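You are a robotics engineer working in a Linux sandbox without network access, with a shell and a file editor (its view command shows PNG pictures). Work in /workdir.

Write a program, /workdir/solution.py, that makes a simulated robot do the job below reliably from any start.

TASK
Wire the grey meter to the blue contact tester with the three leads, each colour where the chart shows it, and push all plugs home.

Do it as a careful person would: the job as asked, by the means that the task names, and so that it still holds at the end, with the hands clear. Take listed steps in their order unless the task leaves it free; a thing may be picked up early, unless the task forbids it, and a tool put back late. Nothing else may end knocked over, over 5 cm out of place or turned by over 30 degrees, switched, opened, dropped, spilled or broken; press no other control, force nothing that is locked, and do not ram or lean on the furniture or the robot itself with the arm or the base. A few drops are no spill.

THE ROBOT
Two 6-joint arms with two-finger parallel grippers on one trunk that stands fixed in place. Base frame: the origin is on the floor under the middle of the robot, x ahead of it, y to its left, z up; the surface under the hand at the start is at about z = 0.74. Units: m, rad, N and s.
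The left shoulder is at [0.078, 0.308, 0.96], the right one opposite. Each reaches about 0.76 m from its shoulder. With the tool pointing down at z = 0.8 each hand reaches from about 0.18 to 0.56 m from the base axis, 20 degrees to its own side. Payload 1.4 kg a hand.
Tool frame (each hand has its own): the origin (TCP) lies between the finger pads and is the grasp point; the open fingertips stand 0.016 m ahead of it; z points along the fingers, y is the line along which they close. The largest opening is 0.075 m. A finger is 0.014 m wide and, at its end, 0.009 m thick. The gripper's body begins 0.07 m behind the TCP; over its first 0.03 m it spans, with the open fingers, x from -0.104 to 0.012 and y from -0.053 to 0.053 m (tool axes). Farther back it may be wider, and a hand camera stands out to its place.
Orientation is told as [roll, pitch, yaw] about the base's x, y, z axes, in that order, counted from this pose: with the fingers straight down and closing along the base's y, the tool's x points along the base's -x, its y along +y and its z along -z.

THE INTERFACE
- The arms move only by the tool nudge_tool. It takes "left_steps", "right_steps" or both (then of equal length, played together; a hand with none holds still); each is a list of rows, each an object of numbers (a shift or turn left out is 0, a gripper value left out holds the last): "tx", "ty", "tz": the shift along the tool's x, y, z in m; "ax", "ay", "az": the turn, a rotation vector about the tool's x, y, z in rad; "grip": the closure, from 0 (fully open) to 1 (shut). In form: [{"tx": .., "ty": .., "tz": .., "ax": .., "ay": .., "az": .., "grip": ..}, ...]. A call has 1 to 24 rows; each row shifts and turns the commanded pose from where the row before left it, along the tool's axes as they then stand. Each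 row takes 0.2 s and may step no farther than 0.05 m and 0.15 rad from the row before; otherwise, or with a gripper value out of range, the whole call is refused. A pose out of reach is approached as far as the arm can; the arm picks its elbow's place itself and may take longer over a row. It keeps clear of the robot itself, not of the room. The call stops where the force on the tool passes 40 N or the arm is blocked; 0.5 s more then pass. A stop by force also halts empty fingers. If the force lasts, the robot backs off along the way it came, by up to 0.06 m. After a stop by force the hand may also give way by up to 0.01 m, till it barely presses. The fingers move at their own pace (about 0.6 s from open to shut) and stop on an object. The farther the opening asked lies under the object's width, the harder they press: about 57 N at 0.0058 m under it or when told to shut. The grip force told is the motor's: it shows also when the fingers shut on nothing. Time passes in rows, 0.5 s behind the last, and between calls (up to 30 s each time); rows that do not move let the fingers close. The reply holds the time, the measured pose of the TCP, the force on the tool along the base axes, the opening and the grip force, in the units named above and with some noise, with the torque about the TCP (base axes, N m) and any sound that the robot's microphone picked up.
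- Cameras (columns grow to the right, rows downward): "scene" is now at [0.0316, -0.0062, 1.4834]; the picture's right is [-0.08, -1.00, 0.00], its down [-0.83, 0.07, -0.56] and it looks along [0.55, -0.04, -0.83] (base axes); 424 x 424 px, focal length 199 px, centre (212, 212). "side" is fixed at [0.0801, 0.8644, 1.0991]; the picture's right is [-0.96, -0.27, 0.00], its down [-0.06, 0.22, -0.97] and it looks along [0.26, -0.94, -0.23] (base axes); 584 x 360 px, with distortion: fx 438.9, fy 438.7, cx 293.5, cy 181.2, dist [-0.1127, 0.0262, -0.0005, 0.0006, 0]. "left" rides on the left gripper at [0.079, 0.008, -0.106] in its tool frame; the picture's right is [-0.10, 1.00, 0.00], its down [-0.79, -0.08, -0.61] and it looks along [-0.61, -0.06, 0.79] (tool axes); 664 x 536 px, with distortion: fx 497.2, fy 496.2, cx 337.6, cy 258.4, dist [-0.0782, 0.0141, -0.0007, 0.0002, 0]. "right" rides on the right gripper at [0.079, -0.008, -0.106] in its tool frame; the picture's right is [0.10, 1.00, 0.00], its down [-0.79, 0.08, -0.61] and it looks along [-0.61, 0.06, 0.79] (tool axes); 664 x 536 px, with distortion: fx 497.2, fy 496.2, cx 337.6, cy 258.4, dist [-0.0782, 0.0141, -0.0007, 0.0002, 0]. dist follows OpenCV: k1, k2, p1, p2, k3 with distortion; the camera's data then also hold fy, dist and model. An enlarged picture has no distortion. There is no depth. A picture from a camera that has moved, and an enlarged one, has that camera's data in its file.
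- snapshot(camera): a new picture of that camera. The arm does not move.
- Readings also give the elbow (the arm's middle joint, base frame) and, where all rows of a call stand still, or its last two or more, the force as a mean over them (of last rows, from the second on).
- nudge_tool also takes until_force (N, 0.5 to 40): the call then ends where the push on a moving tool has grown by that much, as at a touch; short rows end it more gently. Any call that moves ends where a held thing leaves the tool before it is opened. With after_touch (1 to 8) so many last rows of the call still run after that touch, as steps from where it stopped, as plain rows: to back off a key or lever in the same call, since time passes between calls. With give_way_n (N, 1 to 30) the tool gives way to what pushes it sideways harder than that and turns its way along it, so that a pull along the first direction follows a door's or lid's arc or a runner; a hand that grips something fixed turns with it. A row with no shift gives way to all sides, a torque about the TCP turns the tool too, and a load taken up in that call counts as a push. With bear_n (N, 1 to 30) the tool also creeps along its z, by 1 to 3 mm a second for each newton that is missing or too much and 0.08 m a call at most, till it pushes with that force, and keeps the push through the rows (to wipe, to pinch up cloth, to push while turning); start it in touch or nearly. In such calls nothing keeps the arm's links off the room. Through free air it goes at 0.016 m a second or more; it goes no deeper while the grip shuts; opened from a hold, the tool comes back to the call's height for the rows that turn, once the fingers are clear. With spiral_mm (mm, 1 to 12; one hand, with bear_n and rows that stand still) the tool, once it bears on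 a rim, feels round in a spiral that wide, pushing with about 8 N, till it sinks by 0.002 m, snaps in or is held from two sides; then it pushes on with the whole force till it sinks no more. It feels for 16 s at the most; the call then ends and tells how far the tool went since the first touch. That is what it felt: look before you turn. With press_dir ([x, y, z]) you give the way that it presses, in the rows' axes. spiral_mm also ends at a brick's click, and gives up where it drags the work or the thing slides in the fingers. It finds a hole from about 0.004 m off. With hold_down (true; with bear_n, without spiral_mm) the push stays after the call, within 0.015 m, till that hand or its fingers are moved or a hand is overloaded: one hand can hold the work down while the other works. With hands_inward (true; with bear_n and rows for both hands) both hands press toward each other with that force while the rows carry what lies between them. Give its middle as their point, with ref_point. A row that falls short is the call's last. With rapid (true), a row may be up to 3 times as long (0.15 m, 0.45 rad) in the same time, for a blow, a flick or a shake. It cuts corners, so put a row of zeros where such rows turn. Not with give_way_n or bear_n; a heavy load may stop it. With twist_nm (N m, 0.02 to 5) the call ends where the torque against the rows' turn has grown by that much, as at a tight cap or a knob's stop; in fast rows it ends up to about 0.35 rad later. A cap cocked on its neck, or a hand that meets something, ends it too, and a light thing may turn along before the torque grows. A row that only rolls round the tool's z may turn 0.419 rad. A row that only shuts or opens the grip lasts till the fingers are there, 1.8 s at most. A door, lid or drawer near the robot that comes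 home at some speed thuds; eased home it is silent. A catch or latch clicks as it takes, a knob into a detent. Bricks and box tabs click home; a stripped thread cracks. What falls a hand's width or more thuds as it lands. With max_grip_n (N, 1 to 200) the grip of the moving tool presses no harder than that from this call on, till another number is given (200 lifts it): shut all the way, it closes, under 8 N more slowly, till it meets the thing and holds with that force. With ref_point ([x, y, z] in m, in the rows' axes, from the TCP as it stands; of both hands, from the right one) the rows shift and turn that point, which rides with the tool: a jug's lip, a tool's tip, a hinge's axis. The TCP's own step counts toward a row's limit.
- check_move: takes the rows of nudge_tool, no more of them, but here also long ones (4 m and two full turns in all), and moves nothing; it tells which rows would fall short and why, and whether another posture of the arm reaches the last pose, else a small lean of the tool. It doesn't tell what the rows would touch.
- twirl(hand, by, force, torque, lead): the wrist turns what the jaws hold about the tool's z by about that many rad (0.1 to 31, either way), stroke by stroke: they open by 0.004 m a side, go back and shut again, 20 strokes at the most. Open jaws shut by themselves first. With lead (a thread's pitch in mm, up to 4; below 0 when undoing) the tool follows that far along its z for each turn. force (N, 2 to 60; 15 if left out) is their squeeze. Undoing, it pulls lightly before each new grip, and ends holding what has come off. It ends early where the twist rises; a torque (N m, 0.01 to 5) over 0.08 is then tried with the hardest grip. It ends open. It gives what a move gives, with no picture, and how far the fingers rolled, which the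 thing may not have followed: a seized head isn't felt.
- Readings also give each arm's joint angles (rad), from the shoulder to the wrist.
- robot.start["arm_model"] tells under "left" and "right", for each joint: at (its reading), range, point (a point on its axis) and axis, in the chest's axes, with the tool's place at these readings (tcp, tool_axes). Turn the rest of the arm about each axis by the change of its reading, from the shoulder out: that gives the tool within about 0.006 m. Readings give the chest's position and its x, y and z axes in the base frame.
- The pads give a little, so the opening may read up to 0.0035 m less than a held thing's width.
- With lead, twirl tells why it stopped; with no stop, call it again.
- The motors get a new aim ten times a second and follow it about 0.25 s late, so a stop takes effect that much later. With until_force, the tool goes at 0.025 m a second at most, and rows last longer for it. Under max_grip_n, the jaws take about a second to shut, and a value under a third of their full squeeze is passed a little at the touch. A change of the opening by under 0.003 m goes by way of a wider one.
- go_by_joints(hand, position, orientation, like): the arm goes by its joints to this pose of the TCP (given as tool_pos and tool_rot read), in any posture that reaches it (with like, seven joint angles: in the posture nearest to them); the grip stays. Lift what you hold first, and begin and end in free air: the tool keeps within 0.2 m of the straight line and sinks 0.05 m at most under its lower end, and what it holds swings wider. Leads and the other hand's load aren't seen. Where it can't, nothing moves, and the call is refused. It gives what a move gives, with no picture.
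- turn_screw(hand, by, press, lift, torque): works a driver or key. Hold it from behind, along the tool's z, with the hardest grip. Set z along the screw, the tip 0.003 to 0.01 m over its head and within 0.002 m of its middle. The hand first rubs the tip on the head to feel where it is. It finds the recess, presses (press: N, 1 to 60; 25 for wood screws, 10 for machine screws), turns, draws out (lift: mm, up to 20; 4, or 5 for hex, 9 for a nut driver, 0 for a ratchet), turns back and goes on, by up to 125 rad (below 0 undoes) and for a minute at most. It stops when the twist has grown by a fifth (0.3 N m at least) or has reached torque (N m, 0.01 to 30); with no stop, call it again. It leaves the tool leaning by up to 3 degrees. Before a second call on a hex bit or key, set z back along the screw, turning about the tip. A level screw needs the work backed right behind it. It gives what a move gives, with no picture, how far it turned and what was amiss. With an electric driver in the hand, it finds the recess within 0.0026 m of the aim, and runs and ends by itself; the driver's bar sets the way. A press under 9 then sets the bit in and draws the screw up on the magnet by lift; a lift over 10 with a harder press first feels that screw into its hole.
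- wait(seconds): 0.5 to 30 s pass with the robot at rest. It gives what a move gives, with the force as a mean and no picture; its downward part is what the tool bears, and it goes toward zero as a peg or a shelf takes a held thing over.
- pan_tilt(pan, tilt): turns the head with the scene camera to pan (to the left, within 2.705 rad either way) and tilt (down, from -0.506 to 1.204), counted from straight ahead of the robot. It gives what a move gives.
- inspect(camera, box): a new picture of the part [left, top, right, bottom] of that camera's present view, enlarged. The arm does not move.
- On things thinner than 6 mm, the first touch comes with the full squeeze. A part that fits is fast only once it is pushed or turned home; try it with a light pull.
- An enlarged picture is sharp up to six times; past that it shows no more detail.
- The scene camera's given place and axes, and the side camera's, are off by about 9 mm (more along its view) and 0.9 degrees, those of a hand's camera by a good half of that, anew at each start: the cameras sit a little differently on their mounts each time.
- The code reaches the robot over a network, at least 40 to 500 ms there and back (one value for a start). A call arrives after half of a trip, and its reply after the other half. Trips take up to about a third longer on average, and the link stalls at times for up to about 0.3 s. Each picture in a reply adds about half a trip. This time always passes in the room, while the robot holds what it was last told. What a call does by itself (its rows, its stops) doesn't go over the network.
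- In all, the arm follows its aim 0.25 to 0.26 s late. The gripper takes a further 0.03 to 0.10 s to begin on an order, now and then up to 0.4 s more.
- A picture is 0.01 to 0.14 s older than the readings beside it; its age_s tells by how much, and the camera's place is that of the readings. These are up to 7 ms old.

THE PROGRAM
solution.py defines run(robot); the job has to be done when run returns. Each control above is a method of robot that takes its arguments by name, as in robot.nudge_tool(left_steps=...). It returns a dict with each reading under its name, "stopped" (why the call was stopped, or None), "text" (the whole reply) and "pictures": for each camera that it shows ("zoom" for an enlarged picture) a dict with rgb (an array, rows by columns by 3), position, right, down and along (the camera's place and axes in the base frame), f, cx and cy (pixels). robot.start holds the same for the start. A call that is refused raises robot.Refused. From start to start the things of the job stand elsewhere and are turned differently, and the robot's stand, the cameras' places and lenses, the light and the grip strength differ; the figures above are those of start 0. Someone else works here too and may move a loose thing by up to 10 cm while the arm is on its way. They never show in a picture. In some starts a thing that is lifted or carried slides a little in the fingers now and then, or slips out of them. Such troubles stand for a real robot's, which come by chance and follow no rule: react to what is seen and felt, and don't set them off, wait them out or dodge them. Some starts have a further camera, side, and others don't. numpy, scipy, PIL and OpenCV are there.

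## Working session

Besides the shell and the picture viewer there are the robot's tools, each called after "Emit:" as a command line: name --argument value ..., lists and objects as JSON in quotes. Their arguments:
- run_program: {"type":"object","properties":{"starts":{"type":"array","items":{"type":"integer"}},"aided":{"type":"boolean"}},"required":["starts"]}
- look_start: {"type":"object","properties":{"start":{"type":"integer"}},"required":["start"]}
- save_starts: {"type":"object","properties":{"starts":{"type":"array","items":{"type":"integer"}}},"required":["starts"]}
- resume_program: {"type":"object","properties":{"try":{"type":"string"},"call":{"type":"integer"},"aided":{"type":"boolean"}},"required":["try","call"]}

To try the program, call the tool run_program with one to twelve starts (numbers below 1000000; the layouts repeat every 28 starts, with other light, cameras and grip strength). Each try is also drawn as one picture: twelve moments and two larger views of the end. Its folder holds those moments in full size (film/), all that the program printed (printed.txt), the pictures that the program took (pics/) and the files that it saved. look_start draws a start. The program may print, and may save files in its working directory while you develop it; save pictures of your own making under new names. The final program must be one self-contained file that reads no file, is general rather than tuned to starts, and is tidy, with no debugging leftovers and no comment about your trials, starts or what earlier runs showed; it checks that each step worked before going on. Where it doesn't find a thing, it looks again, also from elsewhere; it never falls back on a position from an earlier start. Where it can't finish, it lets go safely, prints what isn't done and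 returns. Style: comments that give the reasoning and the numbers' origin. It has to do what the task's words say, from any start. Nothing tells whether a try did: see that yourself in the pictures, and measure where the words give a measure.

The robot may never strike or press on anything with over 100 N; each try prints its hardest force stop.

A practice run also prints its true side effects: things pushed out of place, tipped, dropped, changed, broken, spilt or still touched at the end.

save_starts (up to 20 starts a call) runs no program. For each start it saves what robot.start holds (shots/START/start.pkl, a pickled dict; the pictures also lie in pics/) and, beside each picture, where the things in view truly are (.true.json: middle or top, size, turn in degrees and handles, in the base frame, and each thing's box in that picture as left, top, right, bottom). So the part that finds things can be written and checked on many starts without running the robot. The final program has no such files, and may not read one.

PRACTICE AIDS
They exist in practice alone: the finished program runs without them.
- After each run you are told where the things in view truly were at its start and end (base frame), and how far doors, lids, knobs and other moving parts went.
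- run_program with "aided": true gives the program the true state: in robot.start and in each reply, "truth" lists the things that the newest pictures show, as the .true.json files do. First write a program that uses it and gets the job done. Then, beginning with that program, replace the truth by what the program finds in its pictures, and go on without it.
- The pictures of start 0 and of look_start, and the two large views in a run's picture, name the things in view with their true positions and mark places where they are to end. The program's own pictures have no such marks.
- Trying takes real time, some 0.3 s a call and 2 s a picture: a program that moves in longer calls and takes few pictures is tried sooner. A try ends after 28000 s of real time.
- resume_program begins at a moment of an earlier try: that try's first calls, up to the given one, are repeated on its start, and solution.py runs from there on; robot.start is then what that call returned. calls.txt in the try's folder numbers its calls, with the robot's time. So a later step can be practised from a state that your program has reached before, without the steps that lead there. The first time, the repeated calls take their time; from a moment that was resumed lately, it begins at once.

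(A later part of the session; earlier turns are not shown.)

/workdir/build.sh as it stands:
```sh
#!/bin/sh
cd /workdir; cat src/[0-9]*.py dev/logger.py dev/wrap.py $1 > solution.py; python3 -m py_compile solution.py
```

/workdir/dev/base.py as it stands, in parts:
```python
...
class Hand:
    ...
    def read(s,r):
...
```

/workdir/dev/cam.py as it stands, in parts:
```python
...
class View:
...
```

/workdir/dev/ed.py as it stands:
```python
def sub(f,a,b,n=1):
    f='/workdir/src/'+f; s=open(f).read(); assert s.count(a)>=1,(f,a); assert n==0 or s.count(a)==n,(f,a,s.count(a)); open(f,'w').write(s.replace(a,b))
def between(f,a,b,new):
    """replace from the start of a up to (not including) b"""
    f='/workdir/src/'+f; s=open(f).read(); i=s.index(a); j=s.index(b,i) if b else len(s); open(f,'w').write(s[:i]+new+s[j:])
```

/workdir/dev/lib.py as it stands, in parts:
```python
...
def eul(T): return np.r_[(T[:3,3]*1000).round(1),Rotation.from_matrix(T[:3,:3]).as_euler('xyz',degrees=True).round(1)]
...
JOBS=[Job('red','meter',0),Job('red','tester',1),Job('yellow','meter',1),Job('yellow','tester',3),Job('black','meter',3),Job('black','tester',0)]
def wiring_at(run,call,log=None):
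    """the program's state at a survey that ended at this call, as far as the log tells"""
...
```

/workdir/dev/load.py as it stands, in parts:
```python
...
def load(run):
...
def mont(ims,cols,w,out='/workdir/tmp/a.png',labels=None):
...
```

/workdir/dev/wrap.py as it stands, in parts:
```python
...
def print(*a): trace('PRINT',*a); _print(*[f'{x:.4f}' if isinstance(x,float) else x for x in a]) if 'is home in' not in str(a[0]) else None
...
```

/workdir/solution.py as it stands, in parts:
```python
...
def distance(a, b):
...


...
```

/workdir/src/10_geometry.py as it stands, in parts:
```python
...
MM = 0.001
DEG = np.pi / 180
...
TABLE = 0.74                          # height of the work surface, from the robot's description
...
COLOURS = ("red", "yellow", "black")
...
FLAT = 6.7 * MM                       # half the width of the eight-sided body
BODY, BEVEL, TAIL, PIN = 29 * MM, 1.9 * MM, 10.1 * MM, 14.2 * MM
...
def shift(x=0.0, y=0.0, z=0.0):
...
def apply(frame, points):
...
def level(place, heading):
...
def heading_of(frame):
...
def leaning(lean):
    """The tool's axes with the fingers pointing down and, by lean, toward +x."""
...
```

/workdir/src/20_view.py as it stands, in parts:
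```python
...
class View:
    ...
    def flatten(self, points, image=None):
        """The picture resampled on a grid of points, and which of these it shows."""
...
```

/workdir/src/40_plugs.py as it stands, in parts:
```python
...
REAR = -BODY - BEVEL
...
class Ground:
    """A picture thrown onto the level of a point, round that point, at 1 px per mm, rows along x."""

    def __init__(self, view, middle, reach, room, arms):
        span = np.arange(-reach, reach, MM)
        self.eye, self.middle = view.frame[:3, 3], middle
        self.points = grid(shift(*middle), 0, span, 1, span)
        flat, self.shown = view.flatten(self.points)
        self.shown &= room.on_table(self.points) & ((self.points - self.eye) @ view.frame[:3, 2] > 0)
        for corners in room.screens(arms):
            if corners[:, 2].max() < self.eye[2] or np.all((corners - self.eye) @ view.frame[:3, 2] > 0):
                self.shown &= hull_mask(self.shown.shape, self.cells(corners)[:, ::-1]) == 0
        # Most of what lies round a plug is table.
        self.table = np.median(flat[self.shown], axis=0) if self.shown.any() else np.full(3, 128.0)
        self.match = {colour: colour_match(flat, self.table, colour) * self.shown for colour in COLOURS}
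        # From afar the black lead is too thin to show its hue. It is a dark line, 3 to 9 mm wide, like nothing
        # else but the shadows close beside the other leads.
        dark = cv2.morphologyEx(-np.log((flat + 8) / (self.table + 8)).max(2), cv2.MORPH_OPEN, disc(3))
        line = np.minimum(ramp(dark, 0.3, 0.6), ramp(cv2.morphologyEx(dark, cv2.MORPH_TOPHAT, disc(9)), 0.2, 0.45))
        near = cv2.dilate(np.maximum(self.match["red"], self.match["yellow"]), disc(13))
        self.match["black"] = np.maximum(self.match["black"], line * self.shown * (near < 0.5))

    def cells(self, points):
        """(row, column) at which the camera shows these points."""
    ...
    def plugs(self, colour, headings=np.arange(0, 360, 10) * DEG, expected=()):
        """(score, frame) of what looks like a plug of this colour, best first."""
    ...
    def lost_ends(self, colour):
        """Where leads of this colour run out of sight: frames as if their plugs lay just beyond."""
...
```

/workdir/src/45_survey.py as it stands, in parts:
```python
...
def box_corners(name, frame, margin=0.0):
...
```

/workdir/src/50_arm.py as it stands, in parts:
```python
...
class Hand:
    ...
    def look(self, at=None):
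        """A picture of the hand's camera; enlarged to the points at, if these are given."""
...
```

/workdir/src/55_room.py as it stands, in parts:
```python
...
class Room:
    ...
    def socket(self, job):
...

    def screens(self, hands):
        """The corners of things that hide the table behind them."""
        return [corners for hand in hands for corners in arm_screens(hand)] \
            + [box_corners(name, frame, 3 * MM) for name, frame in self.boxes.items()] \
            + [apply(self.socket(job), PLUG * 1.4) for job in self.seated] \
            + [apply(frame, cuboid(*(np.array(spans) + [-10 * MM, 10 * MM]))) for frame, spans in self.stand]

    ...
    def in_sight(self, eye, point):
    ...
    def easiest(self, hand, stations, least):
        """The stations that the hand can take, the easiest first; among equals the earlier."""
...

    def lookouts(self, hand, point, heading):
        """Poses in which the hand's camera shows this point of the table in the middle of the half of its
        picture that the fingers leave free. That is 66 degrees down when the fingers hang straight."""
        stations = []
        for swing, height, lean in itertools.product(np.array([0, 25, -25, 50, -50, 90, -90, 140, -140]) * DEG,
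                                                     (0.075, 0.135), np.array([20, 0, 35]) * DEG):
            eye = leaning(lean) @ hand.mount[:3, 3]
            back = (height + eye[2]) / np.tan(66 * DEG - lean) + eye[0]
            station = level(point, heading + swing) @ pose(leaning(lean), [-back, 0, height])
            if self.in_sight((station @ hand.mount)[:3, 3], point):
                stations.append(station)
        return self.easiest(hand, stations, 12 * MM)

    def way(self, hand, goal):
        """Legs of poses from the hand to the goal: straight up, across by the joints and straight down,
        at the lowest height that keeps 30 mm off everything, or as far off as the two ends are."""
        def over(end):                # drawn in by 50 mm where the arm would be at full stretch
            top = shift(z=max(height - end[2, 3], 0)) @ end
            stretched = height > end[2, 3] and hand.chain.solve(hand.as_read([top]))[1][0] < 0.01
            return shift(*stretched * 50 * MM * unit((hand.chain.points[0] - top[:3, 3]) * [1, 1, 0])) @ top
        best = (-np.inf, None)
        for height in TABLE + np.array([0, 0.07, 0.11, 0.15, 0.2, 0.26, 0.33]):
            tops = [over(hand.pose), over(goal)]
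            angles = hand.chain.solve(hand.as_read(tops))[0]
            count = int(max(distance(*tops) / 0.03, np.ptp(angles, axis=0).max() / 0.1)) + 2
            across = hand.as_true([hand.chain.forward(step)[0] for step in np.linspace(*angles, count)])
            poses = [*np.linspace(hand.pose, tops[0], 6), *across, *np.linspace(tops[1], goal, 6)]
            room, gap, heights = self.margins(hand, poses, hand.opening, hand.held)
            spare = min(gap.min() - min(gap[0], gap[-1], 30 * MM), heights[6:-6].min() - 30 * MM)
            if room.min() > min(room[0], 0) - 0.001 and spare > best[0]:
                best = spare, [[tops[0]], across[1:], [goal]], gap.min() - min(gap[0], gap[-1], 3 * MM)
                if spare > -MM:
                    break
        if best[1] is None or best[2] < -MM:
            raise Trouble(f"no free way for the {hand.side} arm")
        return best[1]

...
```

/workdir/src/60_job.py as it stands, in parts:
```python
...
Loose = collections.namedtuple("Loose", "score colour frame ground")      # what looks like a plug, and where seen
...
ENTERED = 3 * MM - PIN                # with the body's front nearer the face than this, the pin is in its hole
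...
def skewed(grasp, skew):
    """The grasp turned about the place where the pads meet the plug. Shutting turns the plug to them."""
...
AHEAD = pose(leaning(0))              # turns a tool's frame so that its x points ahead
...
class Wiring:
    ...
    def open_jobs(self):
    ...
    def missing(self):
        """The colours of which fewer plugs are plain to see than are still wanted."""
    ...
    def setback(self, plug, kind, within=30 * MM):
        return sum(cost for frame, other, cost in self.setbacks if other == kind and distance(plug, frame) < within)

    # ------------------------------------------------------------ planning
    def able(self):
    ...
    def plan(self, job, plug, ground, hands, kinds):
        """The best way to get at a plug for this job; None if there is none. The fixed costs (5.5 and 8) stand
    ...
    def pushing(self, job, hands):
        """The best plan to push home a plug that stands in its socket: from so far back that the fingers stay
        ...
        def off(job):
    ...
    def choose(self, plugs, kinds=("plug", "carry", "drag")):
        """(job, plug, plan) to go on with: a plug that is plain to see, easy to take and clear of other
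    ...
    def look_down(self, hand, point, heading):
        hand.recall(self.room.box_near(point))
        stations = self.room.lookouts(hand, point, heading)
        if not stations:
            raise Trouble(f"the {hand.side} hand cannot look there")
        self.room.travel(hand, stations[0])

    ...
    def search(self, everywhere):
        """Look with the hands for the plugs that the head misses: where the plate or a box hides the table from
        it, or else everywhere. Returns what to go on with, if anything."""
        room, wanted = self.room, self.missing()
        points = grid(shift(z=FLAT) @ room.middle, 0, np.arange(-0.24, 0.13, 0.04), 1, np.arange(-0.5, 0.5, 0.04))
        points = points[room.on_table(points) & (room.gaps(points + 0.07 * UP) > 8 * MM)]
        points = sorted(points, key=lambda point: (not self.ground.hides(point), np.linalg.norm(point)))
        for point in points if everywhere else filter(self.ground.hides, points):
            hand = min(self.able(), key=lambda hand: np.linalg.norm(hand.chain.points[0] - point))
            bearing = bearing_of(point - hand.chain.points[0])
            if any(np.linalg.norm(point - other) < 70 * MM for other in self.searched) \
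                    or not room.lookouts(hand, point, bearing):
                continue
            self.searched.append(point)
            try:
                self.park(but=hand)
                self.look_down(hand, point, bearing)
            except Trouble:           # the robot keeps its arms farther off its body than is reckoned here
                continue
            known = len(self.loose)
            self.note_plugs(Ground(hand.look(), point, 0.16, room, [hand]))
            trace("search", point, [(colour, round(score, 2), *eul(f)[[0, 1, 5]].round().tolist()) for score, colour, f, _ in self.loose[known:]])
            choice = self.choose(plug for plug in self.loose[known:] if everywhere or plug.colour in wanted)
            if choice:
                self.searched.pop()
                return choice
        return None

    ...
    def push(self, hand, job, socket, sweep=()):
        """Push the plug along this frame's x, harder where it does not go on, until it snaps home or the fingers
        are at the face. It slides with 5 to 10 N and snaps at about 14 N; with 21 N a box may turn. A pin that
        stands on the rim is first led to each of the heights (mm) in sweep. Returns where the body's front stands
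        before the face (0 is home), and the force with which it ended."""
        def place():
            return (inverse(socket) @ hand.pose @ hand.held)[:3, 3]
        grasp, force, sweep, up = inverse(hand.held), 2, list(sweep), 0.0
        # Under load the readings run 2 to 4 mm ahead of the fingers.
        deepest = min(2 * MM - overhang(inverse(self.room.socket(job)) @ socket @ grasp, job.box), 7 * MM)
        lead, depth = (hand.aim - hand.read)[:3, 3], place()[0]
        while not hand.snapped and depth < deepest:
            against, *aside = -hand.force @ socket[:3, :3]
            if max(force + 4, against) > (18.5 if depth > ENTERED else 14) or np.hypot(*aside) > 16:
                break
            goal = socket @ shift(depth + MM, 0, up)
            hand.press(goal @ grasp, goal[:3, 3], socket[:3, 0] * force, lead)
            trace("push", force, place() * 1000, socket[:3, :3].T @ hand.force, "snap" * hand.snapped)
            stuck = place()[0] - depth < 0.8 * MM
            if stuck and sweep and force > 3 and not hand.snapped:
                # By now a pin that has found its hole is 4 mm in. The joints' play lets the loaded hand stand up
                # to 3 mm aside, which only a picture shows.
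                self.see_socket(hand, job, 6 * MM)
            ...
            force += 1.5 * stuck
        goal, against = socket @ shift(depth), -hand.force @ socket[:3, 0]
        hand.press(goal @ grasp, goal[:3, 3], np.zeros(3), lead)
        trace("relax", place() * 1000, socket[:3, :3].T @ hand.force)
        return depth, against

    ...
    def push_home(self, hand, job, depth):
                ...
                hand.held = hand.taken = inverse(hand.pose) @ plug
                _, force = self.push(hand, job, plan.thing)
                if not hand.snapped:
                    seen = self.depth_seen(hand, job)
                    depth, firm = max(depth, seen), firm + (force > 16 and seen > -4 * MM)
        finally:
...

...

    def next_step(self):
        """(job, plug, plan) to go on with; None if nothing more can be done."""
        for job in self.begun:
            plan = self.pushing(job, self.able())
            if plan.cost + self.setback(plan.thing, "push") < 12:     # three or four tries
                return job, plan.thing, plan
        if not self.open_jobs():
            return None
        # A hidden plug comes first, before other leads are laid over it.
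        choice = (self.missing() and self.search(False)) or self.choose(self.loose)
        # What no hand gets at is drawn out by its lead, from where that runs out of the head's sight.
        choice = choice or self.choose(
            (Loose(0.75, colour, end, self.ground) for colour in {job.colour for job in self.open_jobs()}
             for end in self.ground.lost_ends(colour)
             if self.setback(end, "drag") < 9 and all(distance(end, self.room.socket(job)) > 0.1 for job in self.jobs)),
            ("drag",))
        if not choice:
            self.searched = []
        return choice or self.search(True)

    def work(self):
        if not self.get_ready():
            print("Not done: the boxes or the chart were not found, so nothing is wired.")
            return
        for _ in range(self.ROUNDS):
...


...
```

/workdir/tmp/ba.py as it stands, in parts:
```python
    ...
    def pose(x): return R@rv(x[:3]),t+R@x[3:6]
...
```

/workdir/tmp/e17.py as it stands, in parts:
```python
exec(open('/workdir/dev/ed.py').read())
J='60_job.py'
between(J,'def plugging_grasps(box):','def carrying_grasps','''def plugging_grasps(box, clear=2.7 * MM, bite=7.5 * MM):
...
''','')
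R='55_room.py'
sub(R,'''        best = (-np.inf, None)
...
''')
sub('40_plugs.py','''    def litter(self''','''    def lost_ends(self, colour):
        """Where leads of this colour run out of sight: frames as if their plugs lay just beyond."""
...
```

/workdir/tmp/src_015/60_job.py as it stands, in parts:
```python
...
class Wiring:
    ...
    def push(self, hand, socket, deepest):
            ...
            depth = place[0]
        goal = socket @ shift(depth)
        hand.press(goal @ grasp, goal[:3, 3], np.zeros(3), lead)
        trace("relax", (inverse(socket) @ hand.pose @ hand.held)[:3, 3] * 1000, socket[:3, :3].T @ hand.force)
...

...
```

```bash
cd /workdir && python3 - <<'E'
exec(open('/workdir/dev/ed.py').read())
F='60_job.py'
sub(F,'''        before the face (0 is home), and the force with which it ended."""''','''        before the face (0 is home), and the hardest push (N), in which the joints' lead counts as 4 N."""''')
sub(F,'''        lead, depth = (hand.aim - hand.read)[:3, 3], place()[0]
        while not hand.snapped and depth < deepest:
            against, *aside = -hand.force @ socket[:3, :3]
            if max(force + 4, against) > (18.5 if depth > ENTERED else 14) or np.hypot(*aside) > 16:
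                break
''','''        lead, depth, hardest = (hand.aim - hand.read)[:3, 3], place()[0], 0
        while not hand.snapped and depth < deepest:
            against, *aside = -hand.force @ socket[:3, :3]
            hardest = max(force + 4, against)
            if hardest > (18.5 if depth > ENTERED else 14) or np.hypot(*aside) > 16:
                break
''')
sub(F,'''        goal, against = socket @ shift(depth), -hand.force @ socket[:3, 0]
''','''        goal = socket @ shift(depth)
''')
sub(F,'return depth, against','return depth, hardest')
sub(F,'''                _, force = self.push(hand, job, plan.thing)''','''                _, hardest = self.push(hand, job, plan.thing)''')
sub(F,'firm + (force > 16 and seen > -4 * MM)','firm + (hardest > 17.5 and seen > -4.5 * MM)')
E
cat > tmp/g.py <<'E'
exec(open('/workdir/dev/lib.py').read())
ims=[]
for spec in sys.argv[1:]:
    run,i,x,y=spec.split(':'); i=int(i); log=load(run); W,_=wiring_at(run,i,log)
    st=log[i][2]['state']; hand=[h for h in W.hands if h.side==st['side']][0]
    v=View(list(log[i][2]['pictures'].values())[0],st['frame'])
    g=Ground(v,np.array([float(x),float(y),TABLE+FLAT]),0.16,W.room,[hand])
    flat=v.flatten(g.points)[0].astype(np.uint8)
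    m=(np.dstack([g.match['red']+g.match['yellow'],g.match['yellow']+0.3*g.shown,g.match['black']]).clip(0,1)*255).astype(np.uint8)
    for c in COLOURS:
        for s,f in g.plugs(c):
            print(run,c,round(float(s),2),eul(f)[[0,1,5]])
            if s>0.6:
                a,b=g.cells(apply(f,[[0,0,0],[REAR,0,0]]))[:,::-1].astype(int); cv2.line(flat,tuple(a.tolist()),tuple(b.tolist()),(0,255,0),1)
    ims+=[flat,m]
mont(ims,4,400)
E
grep -n "search" runs/023_start128/trace.txt | head -3;  python3 tmp/g.py 025_start160:29:0.23:-0.6
```

```text
11:[21] search [ 0.2 -0.5  0.7] [('black', 0.71, 327.0, -614.0, -50.0)]
22:[31] search [ 0.2 -0.5  0.7] []
23:[35] search [ 0.1 -0.5  0.7] []
025_start160 red 0.86 [ 239.3 -593.1  -50. ]
025_start160 red 0.46 [ 141.5 -440.7  100. ]
025_start160 black 0.66 [ 378.6 -664.8   30. ]
025_start160 black 0.64 [ 312.1 -617.3  -40. ]
025_start160 black 0.59 [ 244.8 -539.4  120. ]
025_start160 black 0.57 [ 300.3 -610.1  -50. ]
025_start160 black 0.52 [ 344.7 -694.1 -130. ]
025_start160 black 0.51 [ 175.1 -473.3  -40. ]
```

View /workdir/tmp/a.png

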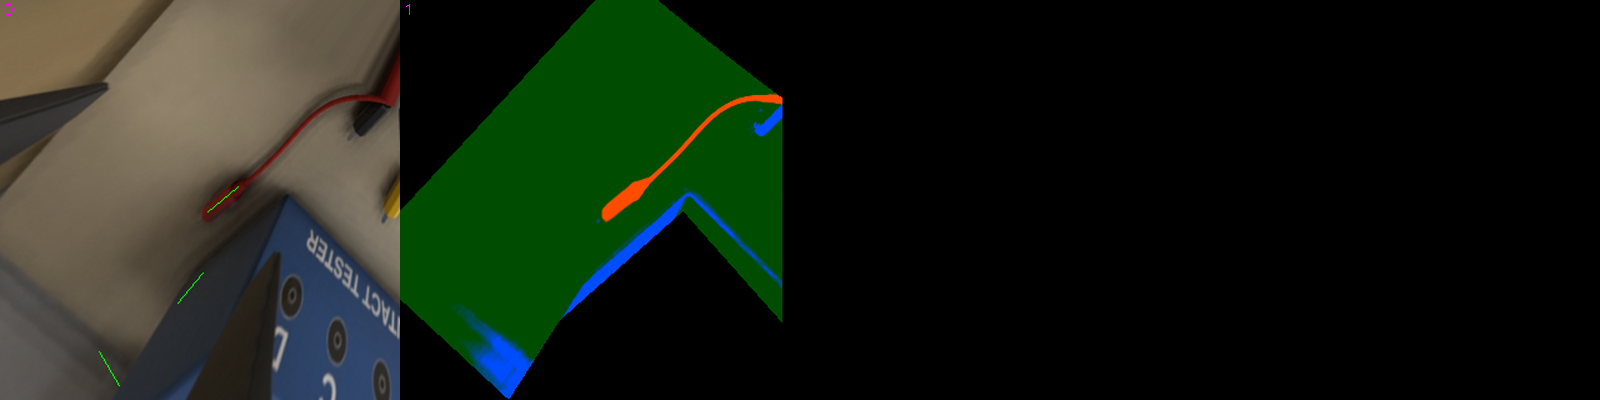

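```bash
cd /workdir && python3 - <<'E'
exec(open('/workdir/dev/ed.py').read())
F='60_job.py'
sub('40_plugs.py','''    """A picture thrown onto the level of a point, round that point, at 1 px per mm, rows along x."""

    def __init__(self, view, middle, reach, room, arms):''','''    """A picture thrown onto the level of a point, round that point, at 1 px per mm, rows along x. The boxes
    are left out with this slack, by which the camera's place may be off."""

    def __init__(self, view, middle, reach, room, arms, slack=3 * MM):''')
sub('40_plugs.py','room.screens(arms):','room.screens(arms, slack):')
sub('55_room.py','def screens(self, hands):','def screens(self, hands, slack):')
sub('55_room.py','box_corners(name, frame, 3 * MM)','box_corners(name, frame, slack)')
sub(F,'Ground(hand.look(), point, 0.16, room, [hand])','Ground(hand.look(), point, 0.16, room, [hand], 14 * MM)')
between('55_room.py','    def lookouts(','    def way(','''    def lookouts(self, hand, point, heading, asides=(0,)):
        """Poses in which the hand's camera shows this point of the table in the middle of the half of its
        picture that the fingers leave free, or so far aside. That is 66 degrees down when the fingers hang straight."""
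        stations = []
        for swing, height, lean, aside in itertools.product(np.array([0, 25, -25, 50, -50, 90, -90, 140, -140]) * DEG,
                                                            (0.075, 0.135), np.array([20, 0, 35]) * DEG, asides):
            eye = leaning(lean) @ hand.mount[:3, 3]
            back = (height + eye[2]) / np.tan(66 * DEG - lean) + eye[0]
            station = level(point, heading + swing) @ pose(leaning(lean), [-back, aside, height])
            if self.in_sight((station @ hand.mount)[:3, 3], point):
                stations.append(station)
        return self.easiest(hand, stations, 12 * MM)

''')
sub(F,'''        stations = self.room.lookouts(hand, point, heading)
''','''        stations = self.room.lookouts(hand, point, heading) or self.room.lookouts(hand, point, heading, (-0.05, 0.05))
''')
E
cat > tmp/e.py <<'E'
exec(open('/workdir/dev/lib.py').read())
run='025_start160'; log=load(run); W,_=wiring_at(run,112,log); hand=W.hands[0]; room=W.room
st=log[112][2]['state']; v=View(list(log[112][2]['pictures'].values())[0],st['frame'])
g=Ground(v,np.array([0.19,-0.43,TABLE+FLAT]),0.16,room,[hand],14*MM)
print([(round(float(s),2),eul(f)[[0,1,5]]) for s,f in g.plugs('black')])
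for xy in ((184.8,-447.1),(190.8,-469.1),(175,-440),(170,-430),(160,-460),(150,-450),(180,-400),(170,-380)):
    plug=level([xy[0]*MM,xy[1]*MM,TABLE+FLAT],-40*DEG); t=time.time()
    plan=W.plan(JOBS[5],plug,g,[hand],("plug","carry","drag"))
    p=apply(plug,[-BODY/2,0,0])
    h=0 if plan is None else heading_of(plug @ skewed(plan.grasp, plan.skew) @ AHEAD)
    print(xy,None if plan is None else (plan.kind,round(plan.cost,1),plan.skew/DEG,eul(plan.grasp)),[len(room.lookouts(hand,p,h,a)) for a in ((0,),(-0.05,0.05),(-0.08,0.08))],round(time.time()-t,1))
print([eul(f)[[0,1,5]] for f in W.ground.lost_ends('black')])
c=W.choose((Loose(0.75,'black',end,W.ground) for end in W.ground.lost_ends('black')),("drag",)); print(c and (eul(c[1]),c[2].cost,eul(c[2].thing)))
E
python3 tmp/e.py
```

```text
[(0.76, array([ 184.1, -446.3,  -40. ]))]
(184.8, -447.1) ('carry', np.float64(6.3), 0.0, array([-12.5,   0. ,  10.1, 180. ,  -8. , 180. ])) [0, 19, 23] 1.4
(190.8, -469.1) ('carry', np.float64(10.2), -40.0, array([-24. ,   0. ,  10.1, 180. ,  -8. , 180. ])) [5, 24, 25] 2.1
(175, -440) ('carry', np.float64(7.0), 0.0, array([ -1. ,   0. ,  14.6, 180. ,  -8. , 180. ])) [0, 6, 21] 1.3
(170, -430) None [0, 5, 16] 1.4
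(160, -460) ('carry', np.float64(7.0), 0.0, array([ -1. ,   0. ,  10.1, 180. ,  -8. , 180. ])) [2, 14, 17] 1.3
(150, -450) ('carry', np.float64(10.3), -40.0, array([ -1. ,   0. ,  10.1, 180. ,  -8. , 180. ])) [2, 7, 15] 1.4
(180, -400) ('carry', np.float64(21.8), 40.0, array([ -1. ,   0. ,  14.6, 180. ,  -8. , 180. ])) [0, 8, 12] 1.2
(170, -380) None [0, 4, 7] 1.2
[array([ 178.3, -322.7, -140. ])]
(array([ 178.3, -322.7,  740. ,    0. ,    0. , -140. ]), np.float64(8.719368961295977), array([ 277.7, -255.4,  735.4,    0. ,    0. , -140. ]))
```

```bash
cd /workdir && python3 - <<'E'
exec(open('/workdir/dev/ed.py').read())
F='60_job.py'
sub(F,'''        return sum(cost for frame, other, cost in self.setbacks if other == kind and distance(plug, frame) < within)
''','''        """What it costs that this kind of step has failed at this place. Three failures rule it out."""
        total = sum(cost for frame, other, cost in self.setbacks if other == kind and distance(plug, frame) < within)
        return total if total < 9 else np.inf
''')
between(F,'    def next_step(self):','    def work(self):','''    def next_step(self):
        """(job, plug, plan) to go on with; None if nothing more can be done."""
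        for job in self.begun:
            plan = self.pushing(job, self.able())
            if plan.cost + self.setback(plan.thing, "push") < np.inf:
                return job, plan.thing, plan
        if not self.open_jobs():
            return None
        # A hidden plug comes first, before other leads are laid over it.
        choice = (self.missing() and self.search(False)) or self.choose(self.loose)
        # What no hand gets at is drawn out by its lead, from where that runs out of the head's sight.
        choice = choice or self.choose(
            (Loose(0.75, colour, end, self.ground) for colour in {job.colour for job in self.open_jobs()}
             for end in self.ground.lost_ends(colour)
             if all(distance(end, self.room.socket(job)) > 0.1 for job in self.jobs)), ("drag",))
        if not choice:
            self.searched = []
            choice = self.search(True)
        if not choice and self.setbacks:                      # all ways have failed: try them once more
            self.setbacks = []
            return self.next_step()
        return choice

''')
E
./build.sh && python3 -c "import ast;ast.parse(open('solution.py').read())"
```

```text
(no output)
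```

Emit:
run_program --starts '[188,184,192,169,176,216,168,182,193,194,180,183]'

```text
start 188: the program ran to its end; ended at 1611 s after 754 calls; force stops 0; side effects: none; picture: runs/026_start188/film.png
truly, at the start (base frame, m): black test lead middle [0.278, -0.267, 0.743]; black plug middle [0.474, -0.175, 0.747], turned -135.0 degrees; black plug middle [0.184, -0.464, 0.747], turned -135.0 degrees; yellow test lead middle [0.305, -0.194, 0.742]; yellow plug middle [0.549, -0.048, 0.747], turned -118.0 degrees; yellow plug middle [0.252, -0.444, 0.747], turned -121.0 degrees; red test lead middle [0.384, -0.313, 0.744]; red plug middle [0.722, -0.23, 0.747], turned -142.0 degrees; blue contact tester middle [0.368, -0.521, 0.789], turned -139.0 degrees; grey meter middle [0.569, -0.381, 0.798], turned -127.0 degrees
truly, at the end (base frame, m): black test lead middle [0.298, -0.263, 0.754]; black plug middle [0.466, -0.385, 0.787], turned -128.0 degrees; black plug middle [0.146, -0.365, 0.747], turned -171.0 degrees; yellow test lead middle [0.284, -0.3, 0.758]; yellow plug middle [0.518, -0.315, 0.787], turned -127.0 degrees; yellow plug middle [0.267, -0.504, 0.787], turned -139.0 degrees; red test lead middle [0.288, -0.295, 0.758]; red plug middle [0.545, -0.28, 0.787], turned -127.0 degrees; red plug middle [0.332, -0.446, 0.787], turned -139.0 degrees
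Trying again: another lead lies between the fingers with the yellow plug.
Trying again: there is no room to draw the yellow lead.
Trying again: something holds the right hand.
Not done: the black plug is not home in the tester's socket 1.
seated 5 cpu 595

start 184: the program ran to its end; ended at 967 s after 489 calls; force stops 0; side effects: none; picture: runs/026_start184/film.png
truly, at the start (base frame, m): black test lead middle [0.426, -0.291, 0.743]; black plug middle [0.64, -0.251, 0.747], turned -150.0 degrees; black plug middle [0.287, -0.459, 0.747], turned -150.0 degrees; yellow test lead middle [0.31, -0.278, 0.743]; yellow plug middle [0.559, -0.183, 0.747], turned -139.0 degrees; yellow plug middle [0.191, -0.523, 0.747], turned -139.0 degrees; red test lead middle [0.319, -0.274, 0.743]; red plug middle [0.634, -0.186, 0.747], turned -139.0 degrees; red plug middle [0.169, -0.549, 0.747], turned -142.0 degrees; blue contact tester middle [0.398, -0.53, 0.789], turned -135.0 degrees; grey meter middle [0.54, -0.354, 0.798], turned -128.0 degrees
truly, at the end (base frame, m): black test lead middle [0.351, -0.273, 0.763]; black plug middle [0.436, -0.357, 0.787], turned -128.0 degrees; black plug middle [0.389, -0.427, 0.787], turned -135.0 degrees; yellow test lead middle [0.273, -0.302, 0.757]; yellow plug middle [0.491, -0.288, 0.787], turned -128.0 degrees; yellow plug middle [0.296, -0.521, 0.786], turned -135.0 degrees; red test lead middle [0.296, -0.285, 0.752]; red plug middle [0.517, -0.252, 0.787], turned -128.0 degrees; red plug middle [0.358, -0.459, 0.787], turned -134.0 degrees
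seated 6 cpu 342

start 192: the program ran to its end; ended at 839 s after 370 calls; force stops 0; side effects: none; picture: runs/026_start192/film.png
truly, at the start (base frame, m): black test lead middle [0.403, -0.282, 0.743]; black plug middle [0.616, -0.233, 0.747], turned -147.0 degrees; black plug middle [0.271, -0.455, 0.747], turned -147.0 degrees; yellow test lead middle [0.264, -0.266, 0.743]; yellow plug middle [0.504, -0.14, 0.747], turned -130.0 degrees; yellow plug middle [0.179, -0.523, 0.747], turned -132.0 degrees; red test lead middle [0.284, -0.311, 0.742]; red plug middle [0.566, -0.153, 0.747], turned -127.0 degrees; red plug middle [0.213, -0.625, 0.747], turned -127.0 degrees; blue contact tester middle [0.381, -0.531, 0.789], turned -136.0 degrees; grey meter middle [0.526, -0.357, 0.798], turned -130.0 degrees
truly, at the end (base frame, m): black test lead middle [0.396, -0.276, 0.768]; black plug middle [0.423, -0.356, 0.787], turned -130.0 degrees; black plug middle [0.374, -0.428, 0.787], turned -136.0 degrees; yellow test lead middle [0.265, -0.288, 0.757]; yellow plug middle [0.478, -0.288, 0.787], turned -130.0 degrees; yellow plug middle [0.278, -0.518, 0.787], turned -136.0 degrees; red test lead middle [0.277, -0.294, 0.755]; red plug middle [0.507, -0.255, 0.787], turned -130.0 degrees; red plug middle [0.342, -0.458, 0.787], turned -136.0 degrees
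seated 6 cpu 258

start 169: the program ran to its end; ended at 972 s after 482 calls; force stops 0; side effects: none; picture: runs/026_start169/film.png
truly, at the start (base frame, m): black test lead middle [0.319, -0.335, 0.743]; black plug middle [0.508, -0.228, 0.747], turned -130.0 degrees; black plug middle [0.239, -0.536, 0.747], turned -131.0 degrees; yellow test lead middle [0.422, -0.248, 0.743]; yellow plug middle [0.684, -0.173, 0.747], turned -141.0 degrees; yellow plug middle [0.286, -0.477, 0.747], turned -140.0 degrees; red test lead middle [0.311, -0.309, 0.742]; red plug middle [0.59, -0.144, 0.747], turned -122.0 degrees; red plug middle [0.258, -0.631, 0.747], turned -125.0 degrees; blue contact tester middle [0.413, -0.547, 0.789], turned -139.0 degrees; grey meter middle [0.574, -0.38, 0.798], turned -131.0 degrees
truly, at the end (base frame, m): black test lead middle [0.355, -0.303, 0.765]; black plug middle [0.471, -0.378, 0.787], turned -132.0 degrees; black plug middle [0.41, -0.443, 0.787], turned -139.0 degrees; yellow test lead middle [0.333, -0.3, 0.777]; yellow plug middle [0.31, -0.529, 0.787], turned -139.0 degrees; yellow plug middle [0.529, -0.312, 0.787], turned -131.0 degrees; red test lead middle [0.348, -0.248, 0.766]; red plug middle [0.558, -0.279, 0.787], turned -131.0 degrees; red plug middle [0.378, -0.472, 0.787], turned -140.0 degrees
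seated 6 cpu 399

start 176: the program ran to its end; ended at 1462 s after 698 calls; force stops 2, the hardest at 40 N; side effects: none; picture: runs/026_start176/film.png
truly, at the start (base frame, m): black test lead middle [0.461, 0.191, 0.745]; black plug middle [0.326, 0.369, 0.747], turned -31.0 degrees; black plug middle [0.679, 0.16, 0.747], turned -31.0 degrees; yellow test lead middle [0.438, 0.178, 0.742]; yellow plug middle [0.301, 0.411, 0.747], turned -37.0 degrees; yellow plug middle [0.699, 0.109, 0.747], turned -37.0 degrees; red test lead middle [0.317, 0.234, 0.743]; red plug middle [0.21, 0.538, 0.747], turned -47.0 degrees; red plug middle [0.615, 0.109, 0.747], turned -46.0 degrees; grey meter middle [0.426, 0.465, 0.798], turned -37.0 degrees; blue contact tester middle [0.594, 0.298, 0.789], turned -47.0 degrees
truly, at the end (base frame, m): black test lead middle [0.376, 0.215, 0.764]; black plug middle [0.431, 0.362, 0.787], turned -37.0 degrees; black plug middle [0.491, 0.292, 0.787], turned -47.0 degrees; yellow test lead middle [0.41, 0.187, 0.755]; yellow plug middle [0.36, 0.414, 0.787], turned -37.0 degrees; yellow plug middle [0.581, 0.196, 0.787], turned -47.0 degrees; red test lead middle [0.34, 0.253, 0.761]; red plug middle [0.326, 0.441, 0.787], turned -37.0 degrees; red plug middle [0.521, 0.26, 0.787], turned -47.0 degrees
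Trying again: the left hand has lost its hold.
Trying again: another lead lies between the fingers with the red plug.
Trying again: the left arm was stopped (stopped in row 2 (left hand): the force on the tool passed its limit at 40 N (the readings are from after the stop); the commanded pose is now the measured one).
Laying the plug down did not work: the left arm was stopped (stopped in row 2 (left hand): the force on the tool passed its limit at 40 N (the readings are from after the stop); the commanded pose is now the measured one).
Trying again: the hand's camera does not show the red plug.
Trying again: the hand's camera does not show the red plug.
Trying again: the hand's camera does not show the red plug.
seated 6 cpu 633

start 216: the program ran to its end; ended at 1142 s after 580 calls; force stops 0; side effects: none; picture: runs/026_start216/film.png
truly, at the start (base frame, m): black test lead middle [0.278, -0.267, 0.743]; black plug middle [0.474, -0.175, 0.747], turned -135.0 degrees; black plug middle [0.184, -0.464, 0.747], turned -135.0 degrees; yellow test lead middle [0.305, -0.194, 0.742]; yellow plug middle [0.549, -0.048, 0.747], turned -118.0 degrees; yellow plug middle [0.252, -0.444, 0.747], turned -121.0 degrees; red test lead middle [0.384, -0.313, 0.744]; red plug middle [0.722, -0.23, 0.747], turned -142.0 degrees; red plug middle [0.255, -0.592, 0.747], turned -142.0 degrees; blue contact tester middle [0.368, -0.521, 0.789], turned -139.0 degrees; grey meter middle [0.569, -0.381, 0.798], turned -127.0 degrees
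truly, at the end (base frame, m): black test lead middle [0.241, -0.356, 0.752]; black plug middle [0.466, -0.386, 0.787], turned -127.0 degrees; black plug middle [0.183, -0.461, 0.747], turned -97.0 degrees; yellow test lead middle [0.29, -0.288, 0.755]; yellow plug middle [0.519, -0.316, 0.787], turned -127.0 degrees; yellow plug middle [0.267, -0.504, 0.787], turned -139.0 degrees; red test lead middle [0.307, -0.303, 0.759]; red plug middle [0.545, -0.28, 0.787], turned -127.0 degrees; red plug middle [0.332, -0.446, 0.787], turned -139.0 degrees
Not done: the black plug is not home in the tester's socket 1.
seated 5 cpu 410

start 168: the program ran to its end; ended at 697 s after 334 calls; force stops 0; side effects: none; picture: runs/026_start168/film.png
truly, at the start (base frame, m): black test lead middle [0.375, 0.013, 0.743]; black plug middle [0.485, 0.2, 0.747], turned -101.0 degrees; black plug middle [0.411, -0.2, 0.747], turned -99.0 degrees; yellow test lead middle [0.283, -0.105, 0.743]; yellow plug middle [0.355, 0.152, 0.747], turned -86.0 degrees; yellow plug middle [0.417, -0.341, 0.747], turned -83.0 degrees; red test lead middle [0.356, -0.04, 0.743]; red plug middle [0.488, 0.261, 0.747], turned -88.0 degrees; red plug middle [0.493, -0.329, 0.747], turned -90.0 degrees; blue contact tester middle [0.552, -0.187, 0.789], turned -93.0 degrees; grey meter middle [0.562, 0.036, 0.798], turned -85.0 degrees
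truly, at the end (base frame, m): black test lead middle [0.388, -0.037, 0.761]; black plug middle [0.489, -0.036, 0.787], turned -85.0 degrees; black plug middle [0.477, -0.117, 0.787], turned -93.0 degrees; yellow test lead middle [0.314, -0.086, 0.756]; yellow plug middle [0.48, 0.052, 0.787], turned -86.0 degrees; yellow plug middle [0.47, -0.249, 0.787], turned -93.0 degrees; red test lead middle [0.361, -0.03, 0.755]; red plug middle [0.478, 0.096, 0.787], turned -86.0 degrees; red plug middle [0.474, -0.161, 0.787], turned -93.0 degrees
seated 6 cpu 235

start 182: the program ran to its end; ended at 637 s after 351 calls; force stops 0; side effects: none; picture: runs/026_start182/film.png
truly, at the start (base frame, m): black test lead middle [0.335, -0.039, 0.743]; black plug middle [0.418, 0.162, 0.747], turned -93.0 degrees; black plug middle [0.399, -0.248, 0.747], turned -93.0 degrees; yellow test lead middle [0.362, 0.07, 0.742]; yellow plug middle [0.481, 0.313, 0.747], turned -93.0 degrees; yellow plug middle [0.449, -0.186, 0.747], turned -94.0 degrees; red test lead middle [0.319, -0.036, 0.743]; red plug middle [0.452, 0.254, 0.747], turned -92.0 degrees; red plug middle [0.446, -0.333, 0.747], turned -91.0 degrees; grey meter middle [0.573, 0.082, 0.798], turned -87.0 degrees; blue contact tester middle [0.595, -0.152, 0.789], turned -91.0 degrees
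truly, at the end (base frame, m): black test lead middle [0.376, -0.073, 0.76]; black plug middle [0.498, 0.011, 0.787], turned -87.0 degrees; black plug middle [0.517, -0.085, 0.787], turned -91.0 degrees; yellow test lead middle [0.412, -0.009, 0.758]; yellow plug middle [0.493, 0.099, 0.787], turned -87.0 degrees; yellow plug middle [0.514, -0.216, 0.787], turned -92.0 degrees; red test lead middle [0.303, -0.023, 0.744]; red plug middle [0.49, 0.143, 0.787], turned -87.0 degrees; red plug middle [0.516, -0.129, 0.787], turned -91.0 degrees
seated 6 cpu 232

start 193: the program ran to its end; ended at 824 s after 427 calls; force stops 0; side effects: none; picture: runs/026_start193/film.png
truly, at the start (base frame, m): black test lead middle [0.416, -0.04, 0.744]; black plug middle [0.509, 0.142, 0.747], turned -102.0 degrees; black plug middle [0.505, -0.231, 0.747], turned -83.0 degrees; yellow test lead middle [0.421, -0.053, 0.742]; yellow plug middle [0.498, 0.198, 0.747], turned -90.0 degrees; yellow plug middle [0.523, -0.297, 0.747], turned -85.0 degrees; red test lead middle [0.33, -0.008, 0.742]; red plug middle [0.514, 0.257, 0.747], turned -101.0 degrees; red plug middle [0.403, -0.323, 0.747], turned -101.0 degrees; blue contact tester middle [0.6, -0.155, 0.789], turned -90.0 degrees; grey meter middle [0.603, 0.065, 0.798], turned -93.0 degrees
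truly, at the end (base frame, m): black test lead middle [0.475, 0.019, 0.781]; black plug middle [0.522, 0.002, 0.787], turned -92.0 degrees; black plug middle [0.521, -0.089, 0.787], turned -90.0 degrees; yellow test lead middle [0.368, -0.056, 0.755]; yellow plug middle [0.526, 0.09, 0.787], turned -92.0 degrees; yellow plug middle [0.52, -0.221, 0.787], turned -90.0 degrees; red test lead middle [0.32, -0.014, 0.747]; red plug middle [0.526, 0.134, 0.787], turned -91.0 degrees; red plug middle [0.52, -0.133, 0.787], turned -90.0 degrees
seated 6 cpu 345

start 194: the program ran to its end; ended at 718 s after 366 calls; force stops 0; side effects: none; picture: runs/026_start194/film.png
truly, at the start (base frame, m): black test lead middle [0.345, -0.07, 0.744]; black plug middle [0.387, 0.15, 0.747], turned -75.0 degrees; black plug middle [0.462, -0.252, 0.747], turned -79.0 degrees; yellow test lead middle [0.444, -0.035, 0.744]; yellow plug middle [0.483, 0.187, 0.747], turned -76.0 degrees; yellow plug middle [0.608, -0.297, 0.747], turned -76.0 degrees; red test lead middle [0.408, -0.05, 0.742]; red plug middle [0.571, 0.227, 0.747], turned -97.0 degrees; red plug middle [0.504, -0.358, 0.747], turned -102.0 degrees; blue contact tester middle [0.598, -0.147, 0.789], turned -86.0 degrees; grey meter middle [0.6, 0.075, 0.798], turned -90.0 degrees
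truly, at the end (base frame, m): black test lead middle [0.379, -0.048, 0.761]; black plug middle [0.521, 0.009, 0.787], turned -90.0 degrees; black plug middle [0.515, -0.086, 0.787], turned -86.0 degrees; yellow test lead middle [0.387, 0.005, 0.757]; yellow plug middle [0.521, 0.097, 0.787], turned -90.0 degrees; yellow plug middle [0.523, -0.218, 0.787], turned -86.0 degrees; red test lead middle [0.383, 0.004, 0.754]; red plug middle [0.52, 0.141, 0.787], turned -90.0 degrees; red plug middle [0.517, -0.13, 0.787], turned -86.0 degrees
seated 6 cpu 290

start 180: the program ran to its end; ended at 653 s after 364 calls; force stops 0; side effects: none; picture: runs/026_start180/film.png
truly, at the start (base frame, m): black test lead middle [0.327, -0.088, 0.744]; black plug middle [0.415, 0.114, 0.747], turned -92.0 degrees; black plug middle [0.389, -0.295, 0.747], turned -91.0 degrees; yellow test lead middle [0.323, -0.097, 0.743]; yellow plug middle [0.432, 0.152, 0.747], turned -90.0 degrees; yellow plug middle [0.429, -0.345, 0.747], turned -91.0 degrees; red test lead middle [0.351, -0.103, 0.743]; red plug middle [0.5, 0.184, 0.747], turned -91.0 degrees; red plug middle [0.465, -0.405, 0.747], turned -96.0 degrees; blue contact tester middle [0.597, -0.189, 0.789], turned -91.0 degrees; grey meter middle [0.593, 0.04, 0.798], turned -79.0 degrees
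truly, at the end (base frame, m): black test lead middle [0.386, -0.106, 0.763]; black plug middle [0.527, -0.04, 0.787], turned -80.0 degrees; black plug middle [0.52, -0.121, 0.787], turned -91.0 degrees; yellow test lead middle [0.359, -0.103, 0.755]; yellow plug middle [0.511, 0.046, 0.787], turned -80.0 degrees; yellow plug middle [0.516, -0.253, 0.787], turned -91.0 degrees; red test lead middle [0.367, -0.079, 0.755]; red plug middle [0.503, 0.09, 0.787], turned -79.0 degrees; red plug middle [0.518, -0.166, 0.787], turned -90.0 degrees
seated 6 cpu 239

start 183: the program ran to its end; ended at 663 s after 364 calls; force stops 0; side effects: none; picture: runs/026_start183/film.png
truly, at the start (base frame, m): black test lead middle [0.33, -0.095, 0.743]; black plug middle [0.419, 0.105, 0.747], turned -93.0 degrees; black plug middle [0.387, -0.304, 0.747], turned -94.0 degrees; yellow test lead middle [0.247, -0.009, 0.743]; yellow plug middle [0.307, 0.255, 0.747], turned -80.0 degrees; yellow plug middle [0.39, -0.239, 0.747], turned -81.0 degrees; red test lead middle [0.368, -0.069, 0.742]; red plug middle [0.489, 0.23, 0.747], turned -88.0 degrees; red plug middle [0.509, -0.36, 0.747], turned -88.0 degrees; blue contact tester middle [0.533, -0.211, 0.789], turned -98.0 degrees; grey meter middle [0.551, 0.023, 0.798], turned -92.0 degrees
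truly, at the end (base frame, m): black test lead middle [0.341, -0.13, 0.763]; black plug middle [0.469, -0.04, 0.787], turned -92.0 degrees; black plug middle [0.464, -0.135, 0.787], turned -98.0 degrees; yellow test lead middle [0.306, -0.075, 0.755]; yellow plug middle [0.472, 0.049, 0.787], turned -93.0 degrees; yellow plug middle [0.446, -0.266, 0.787], turned -98.0 degrees; red test lead middle [0.337, -0.041, 0.755]; red plug middle [0.474, 0.092, 0.787], turned -93.0 degrees; red plug middle [0.458, -0.179, 0.787], turned -98.0 degrees
seated 6 cpu 238
```

```bash
cd /workdir; S=seated,face,held,see,anchor,mount,line,seek,EXC,relax,stays,regrip; python3 tmp/t.py 026_start216 0 9999 $S | grep -v pushes | cut -c1-200 | awk 'NR<=32 || !/search .* \[\]/' | head -70
```

```text
[6] wall 0.3428471 -0.39
[22] loose [(black, 0.82, 484, -184, -40), (red, 0.89, 727, -237, -50), (red, 0.85, 265, -601, -50), (yellow, 0.93, 263, -450, -30), (yellow, 0.84, 556, -54, -30)]
[25] search [0.2 -0.5 0.7] []
[27] search [0.1 -0.5 0.7] []
[31] search [0.2 -0.6 0.7] []
[34] search [0.1 -0.6 0.7] []
[34] JOB (black, meter, 3) right [483.5 -183.6 746.7 0. 0. -40. ] plug 0.89
[39] plan plug 0.89 0.00 [-34.2 0. 9.6 180. 45. 180. ] slide 0.00 0.00 0.00
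[52] grip -0.09 11.90 [-1.3 0.3 6.4]
[86] PRINT The black plug is home in the meters socket 4.
[95] loose [(red, 0.89, 727, -237, -50), (red, 0.85, 265, -601, -50), (yellow, 0.92, 264, -452, -30), (yellow, 0.84, 555, -54, -30)]
[95] JOB (yellow, meter, 1) right [555. -53.5 746.7 0. 0. -30. ] plug 0.89
[99] plan plug 0.89 0.00 [-34.2 0. 9.6 180. 45. 180. ] slide 0.00 0.00 0.00
[114] grip 0.88 11.80 [-0.5 0.1 2.1]
[146] PRINT The yellow plug is home in the meters socket 2.
[154] loose [(red, 0.89, 727, -237, -50), (red, 0.84, 265, -601, -50), (yellow, 0.92, 263, -452, -30)]
[156] search [0.5 -0.3 0.7] []
[156] JOB (red, meter, 0) right [726.8 -237.3 746.7 0. 0. -50. ] plug 4.19
[163] plan plug 5.03 40.00 [-34.2 0. 9.6 180. 45. 180. ] slide 0.00 0.00 0.00
[172] grip 0.63 11.80 [-3.7 -0.6 0.2]
[211] PRINT The red plug is home in the meters socket 1.
[219] loose [(red, 0.88, 266, -600, -40), (yellow, 0.91, 263, -452, -30)]
[219] JOB (yellow, tester, 3) right [263. -452.5 746.7 0. 0. -30. ] carry 9.57
[226] plan plug 6.95 40.00 [-31.7 0. 10.5 180. 16. 180. ] slide 0.00 0.00 0.00
[240] grip 0.07 11.80 [0.1 0. 1. ]
[288] PRINT The yellow plug is home in the testers socket 4.
[296] loose [(red, 0.82, 268, -598, -30)]
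[298] search [0.3 -0.5 0.7] []
[298] JOB (red, tester, 1) right [268. -597.5 746.7 0. 0. -30. ] drag 9.24
[316] drag 1.28 3.30 [187.5 -555.4 755.1 180. 45. 160. ] [149.9 -541.7 765.1 180. 45. 160. ] 0.85
[328] loose [(red, 0.9, 234, -578, -30)]
[330] search [0. -0.5 0.7] []
[330] JOB (red, tester, 1) right [234. -578.5 746.7 0. 0. -30. ] plug 1.67
[337] plan plug 1.68 0.00 [-34.5 0. 10.1 180. 40. 180. ] slide 0.00 0.00 0.00
[350] grip 1.19 11.90 [-0.9 1.2 1.4]
[377] PRINT The red plug is home in the testers socket 2.
[385] loose []
[389] search [0.2 -0.4 0.7] [(black, 0.81, 196, -460, -10)]
[580] PRINT Not done: the black plug is not home in the testers socket 1.
```

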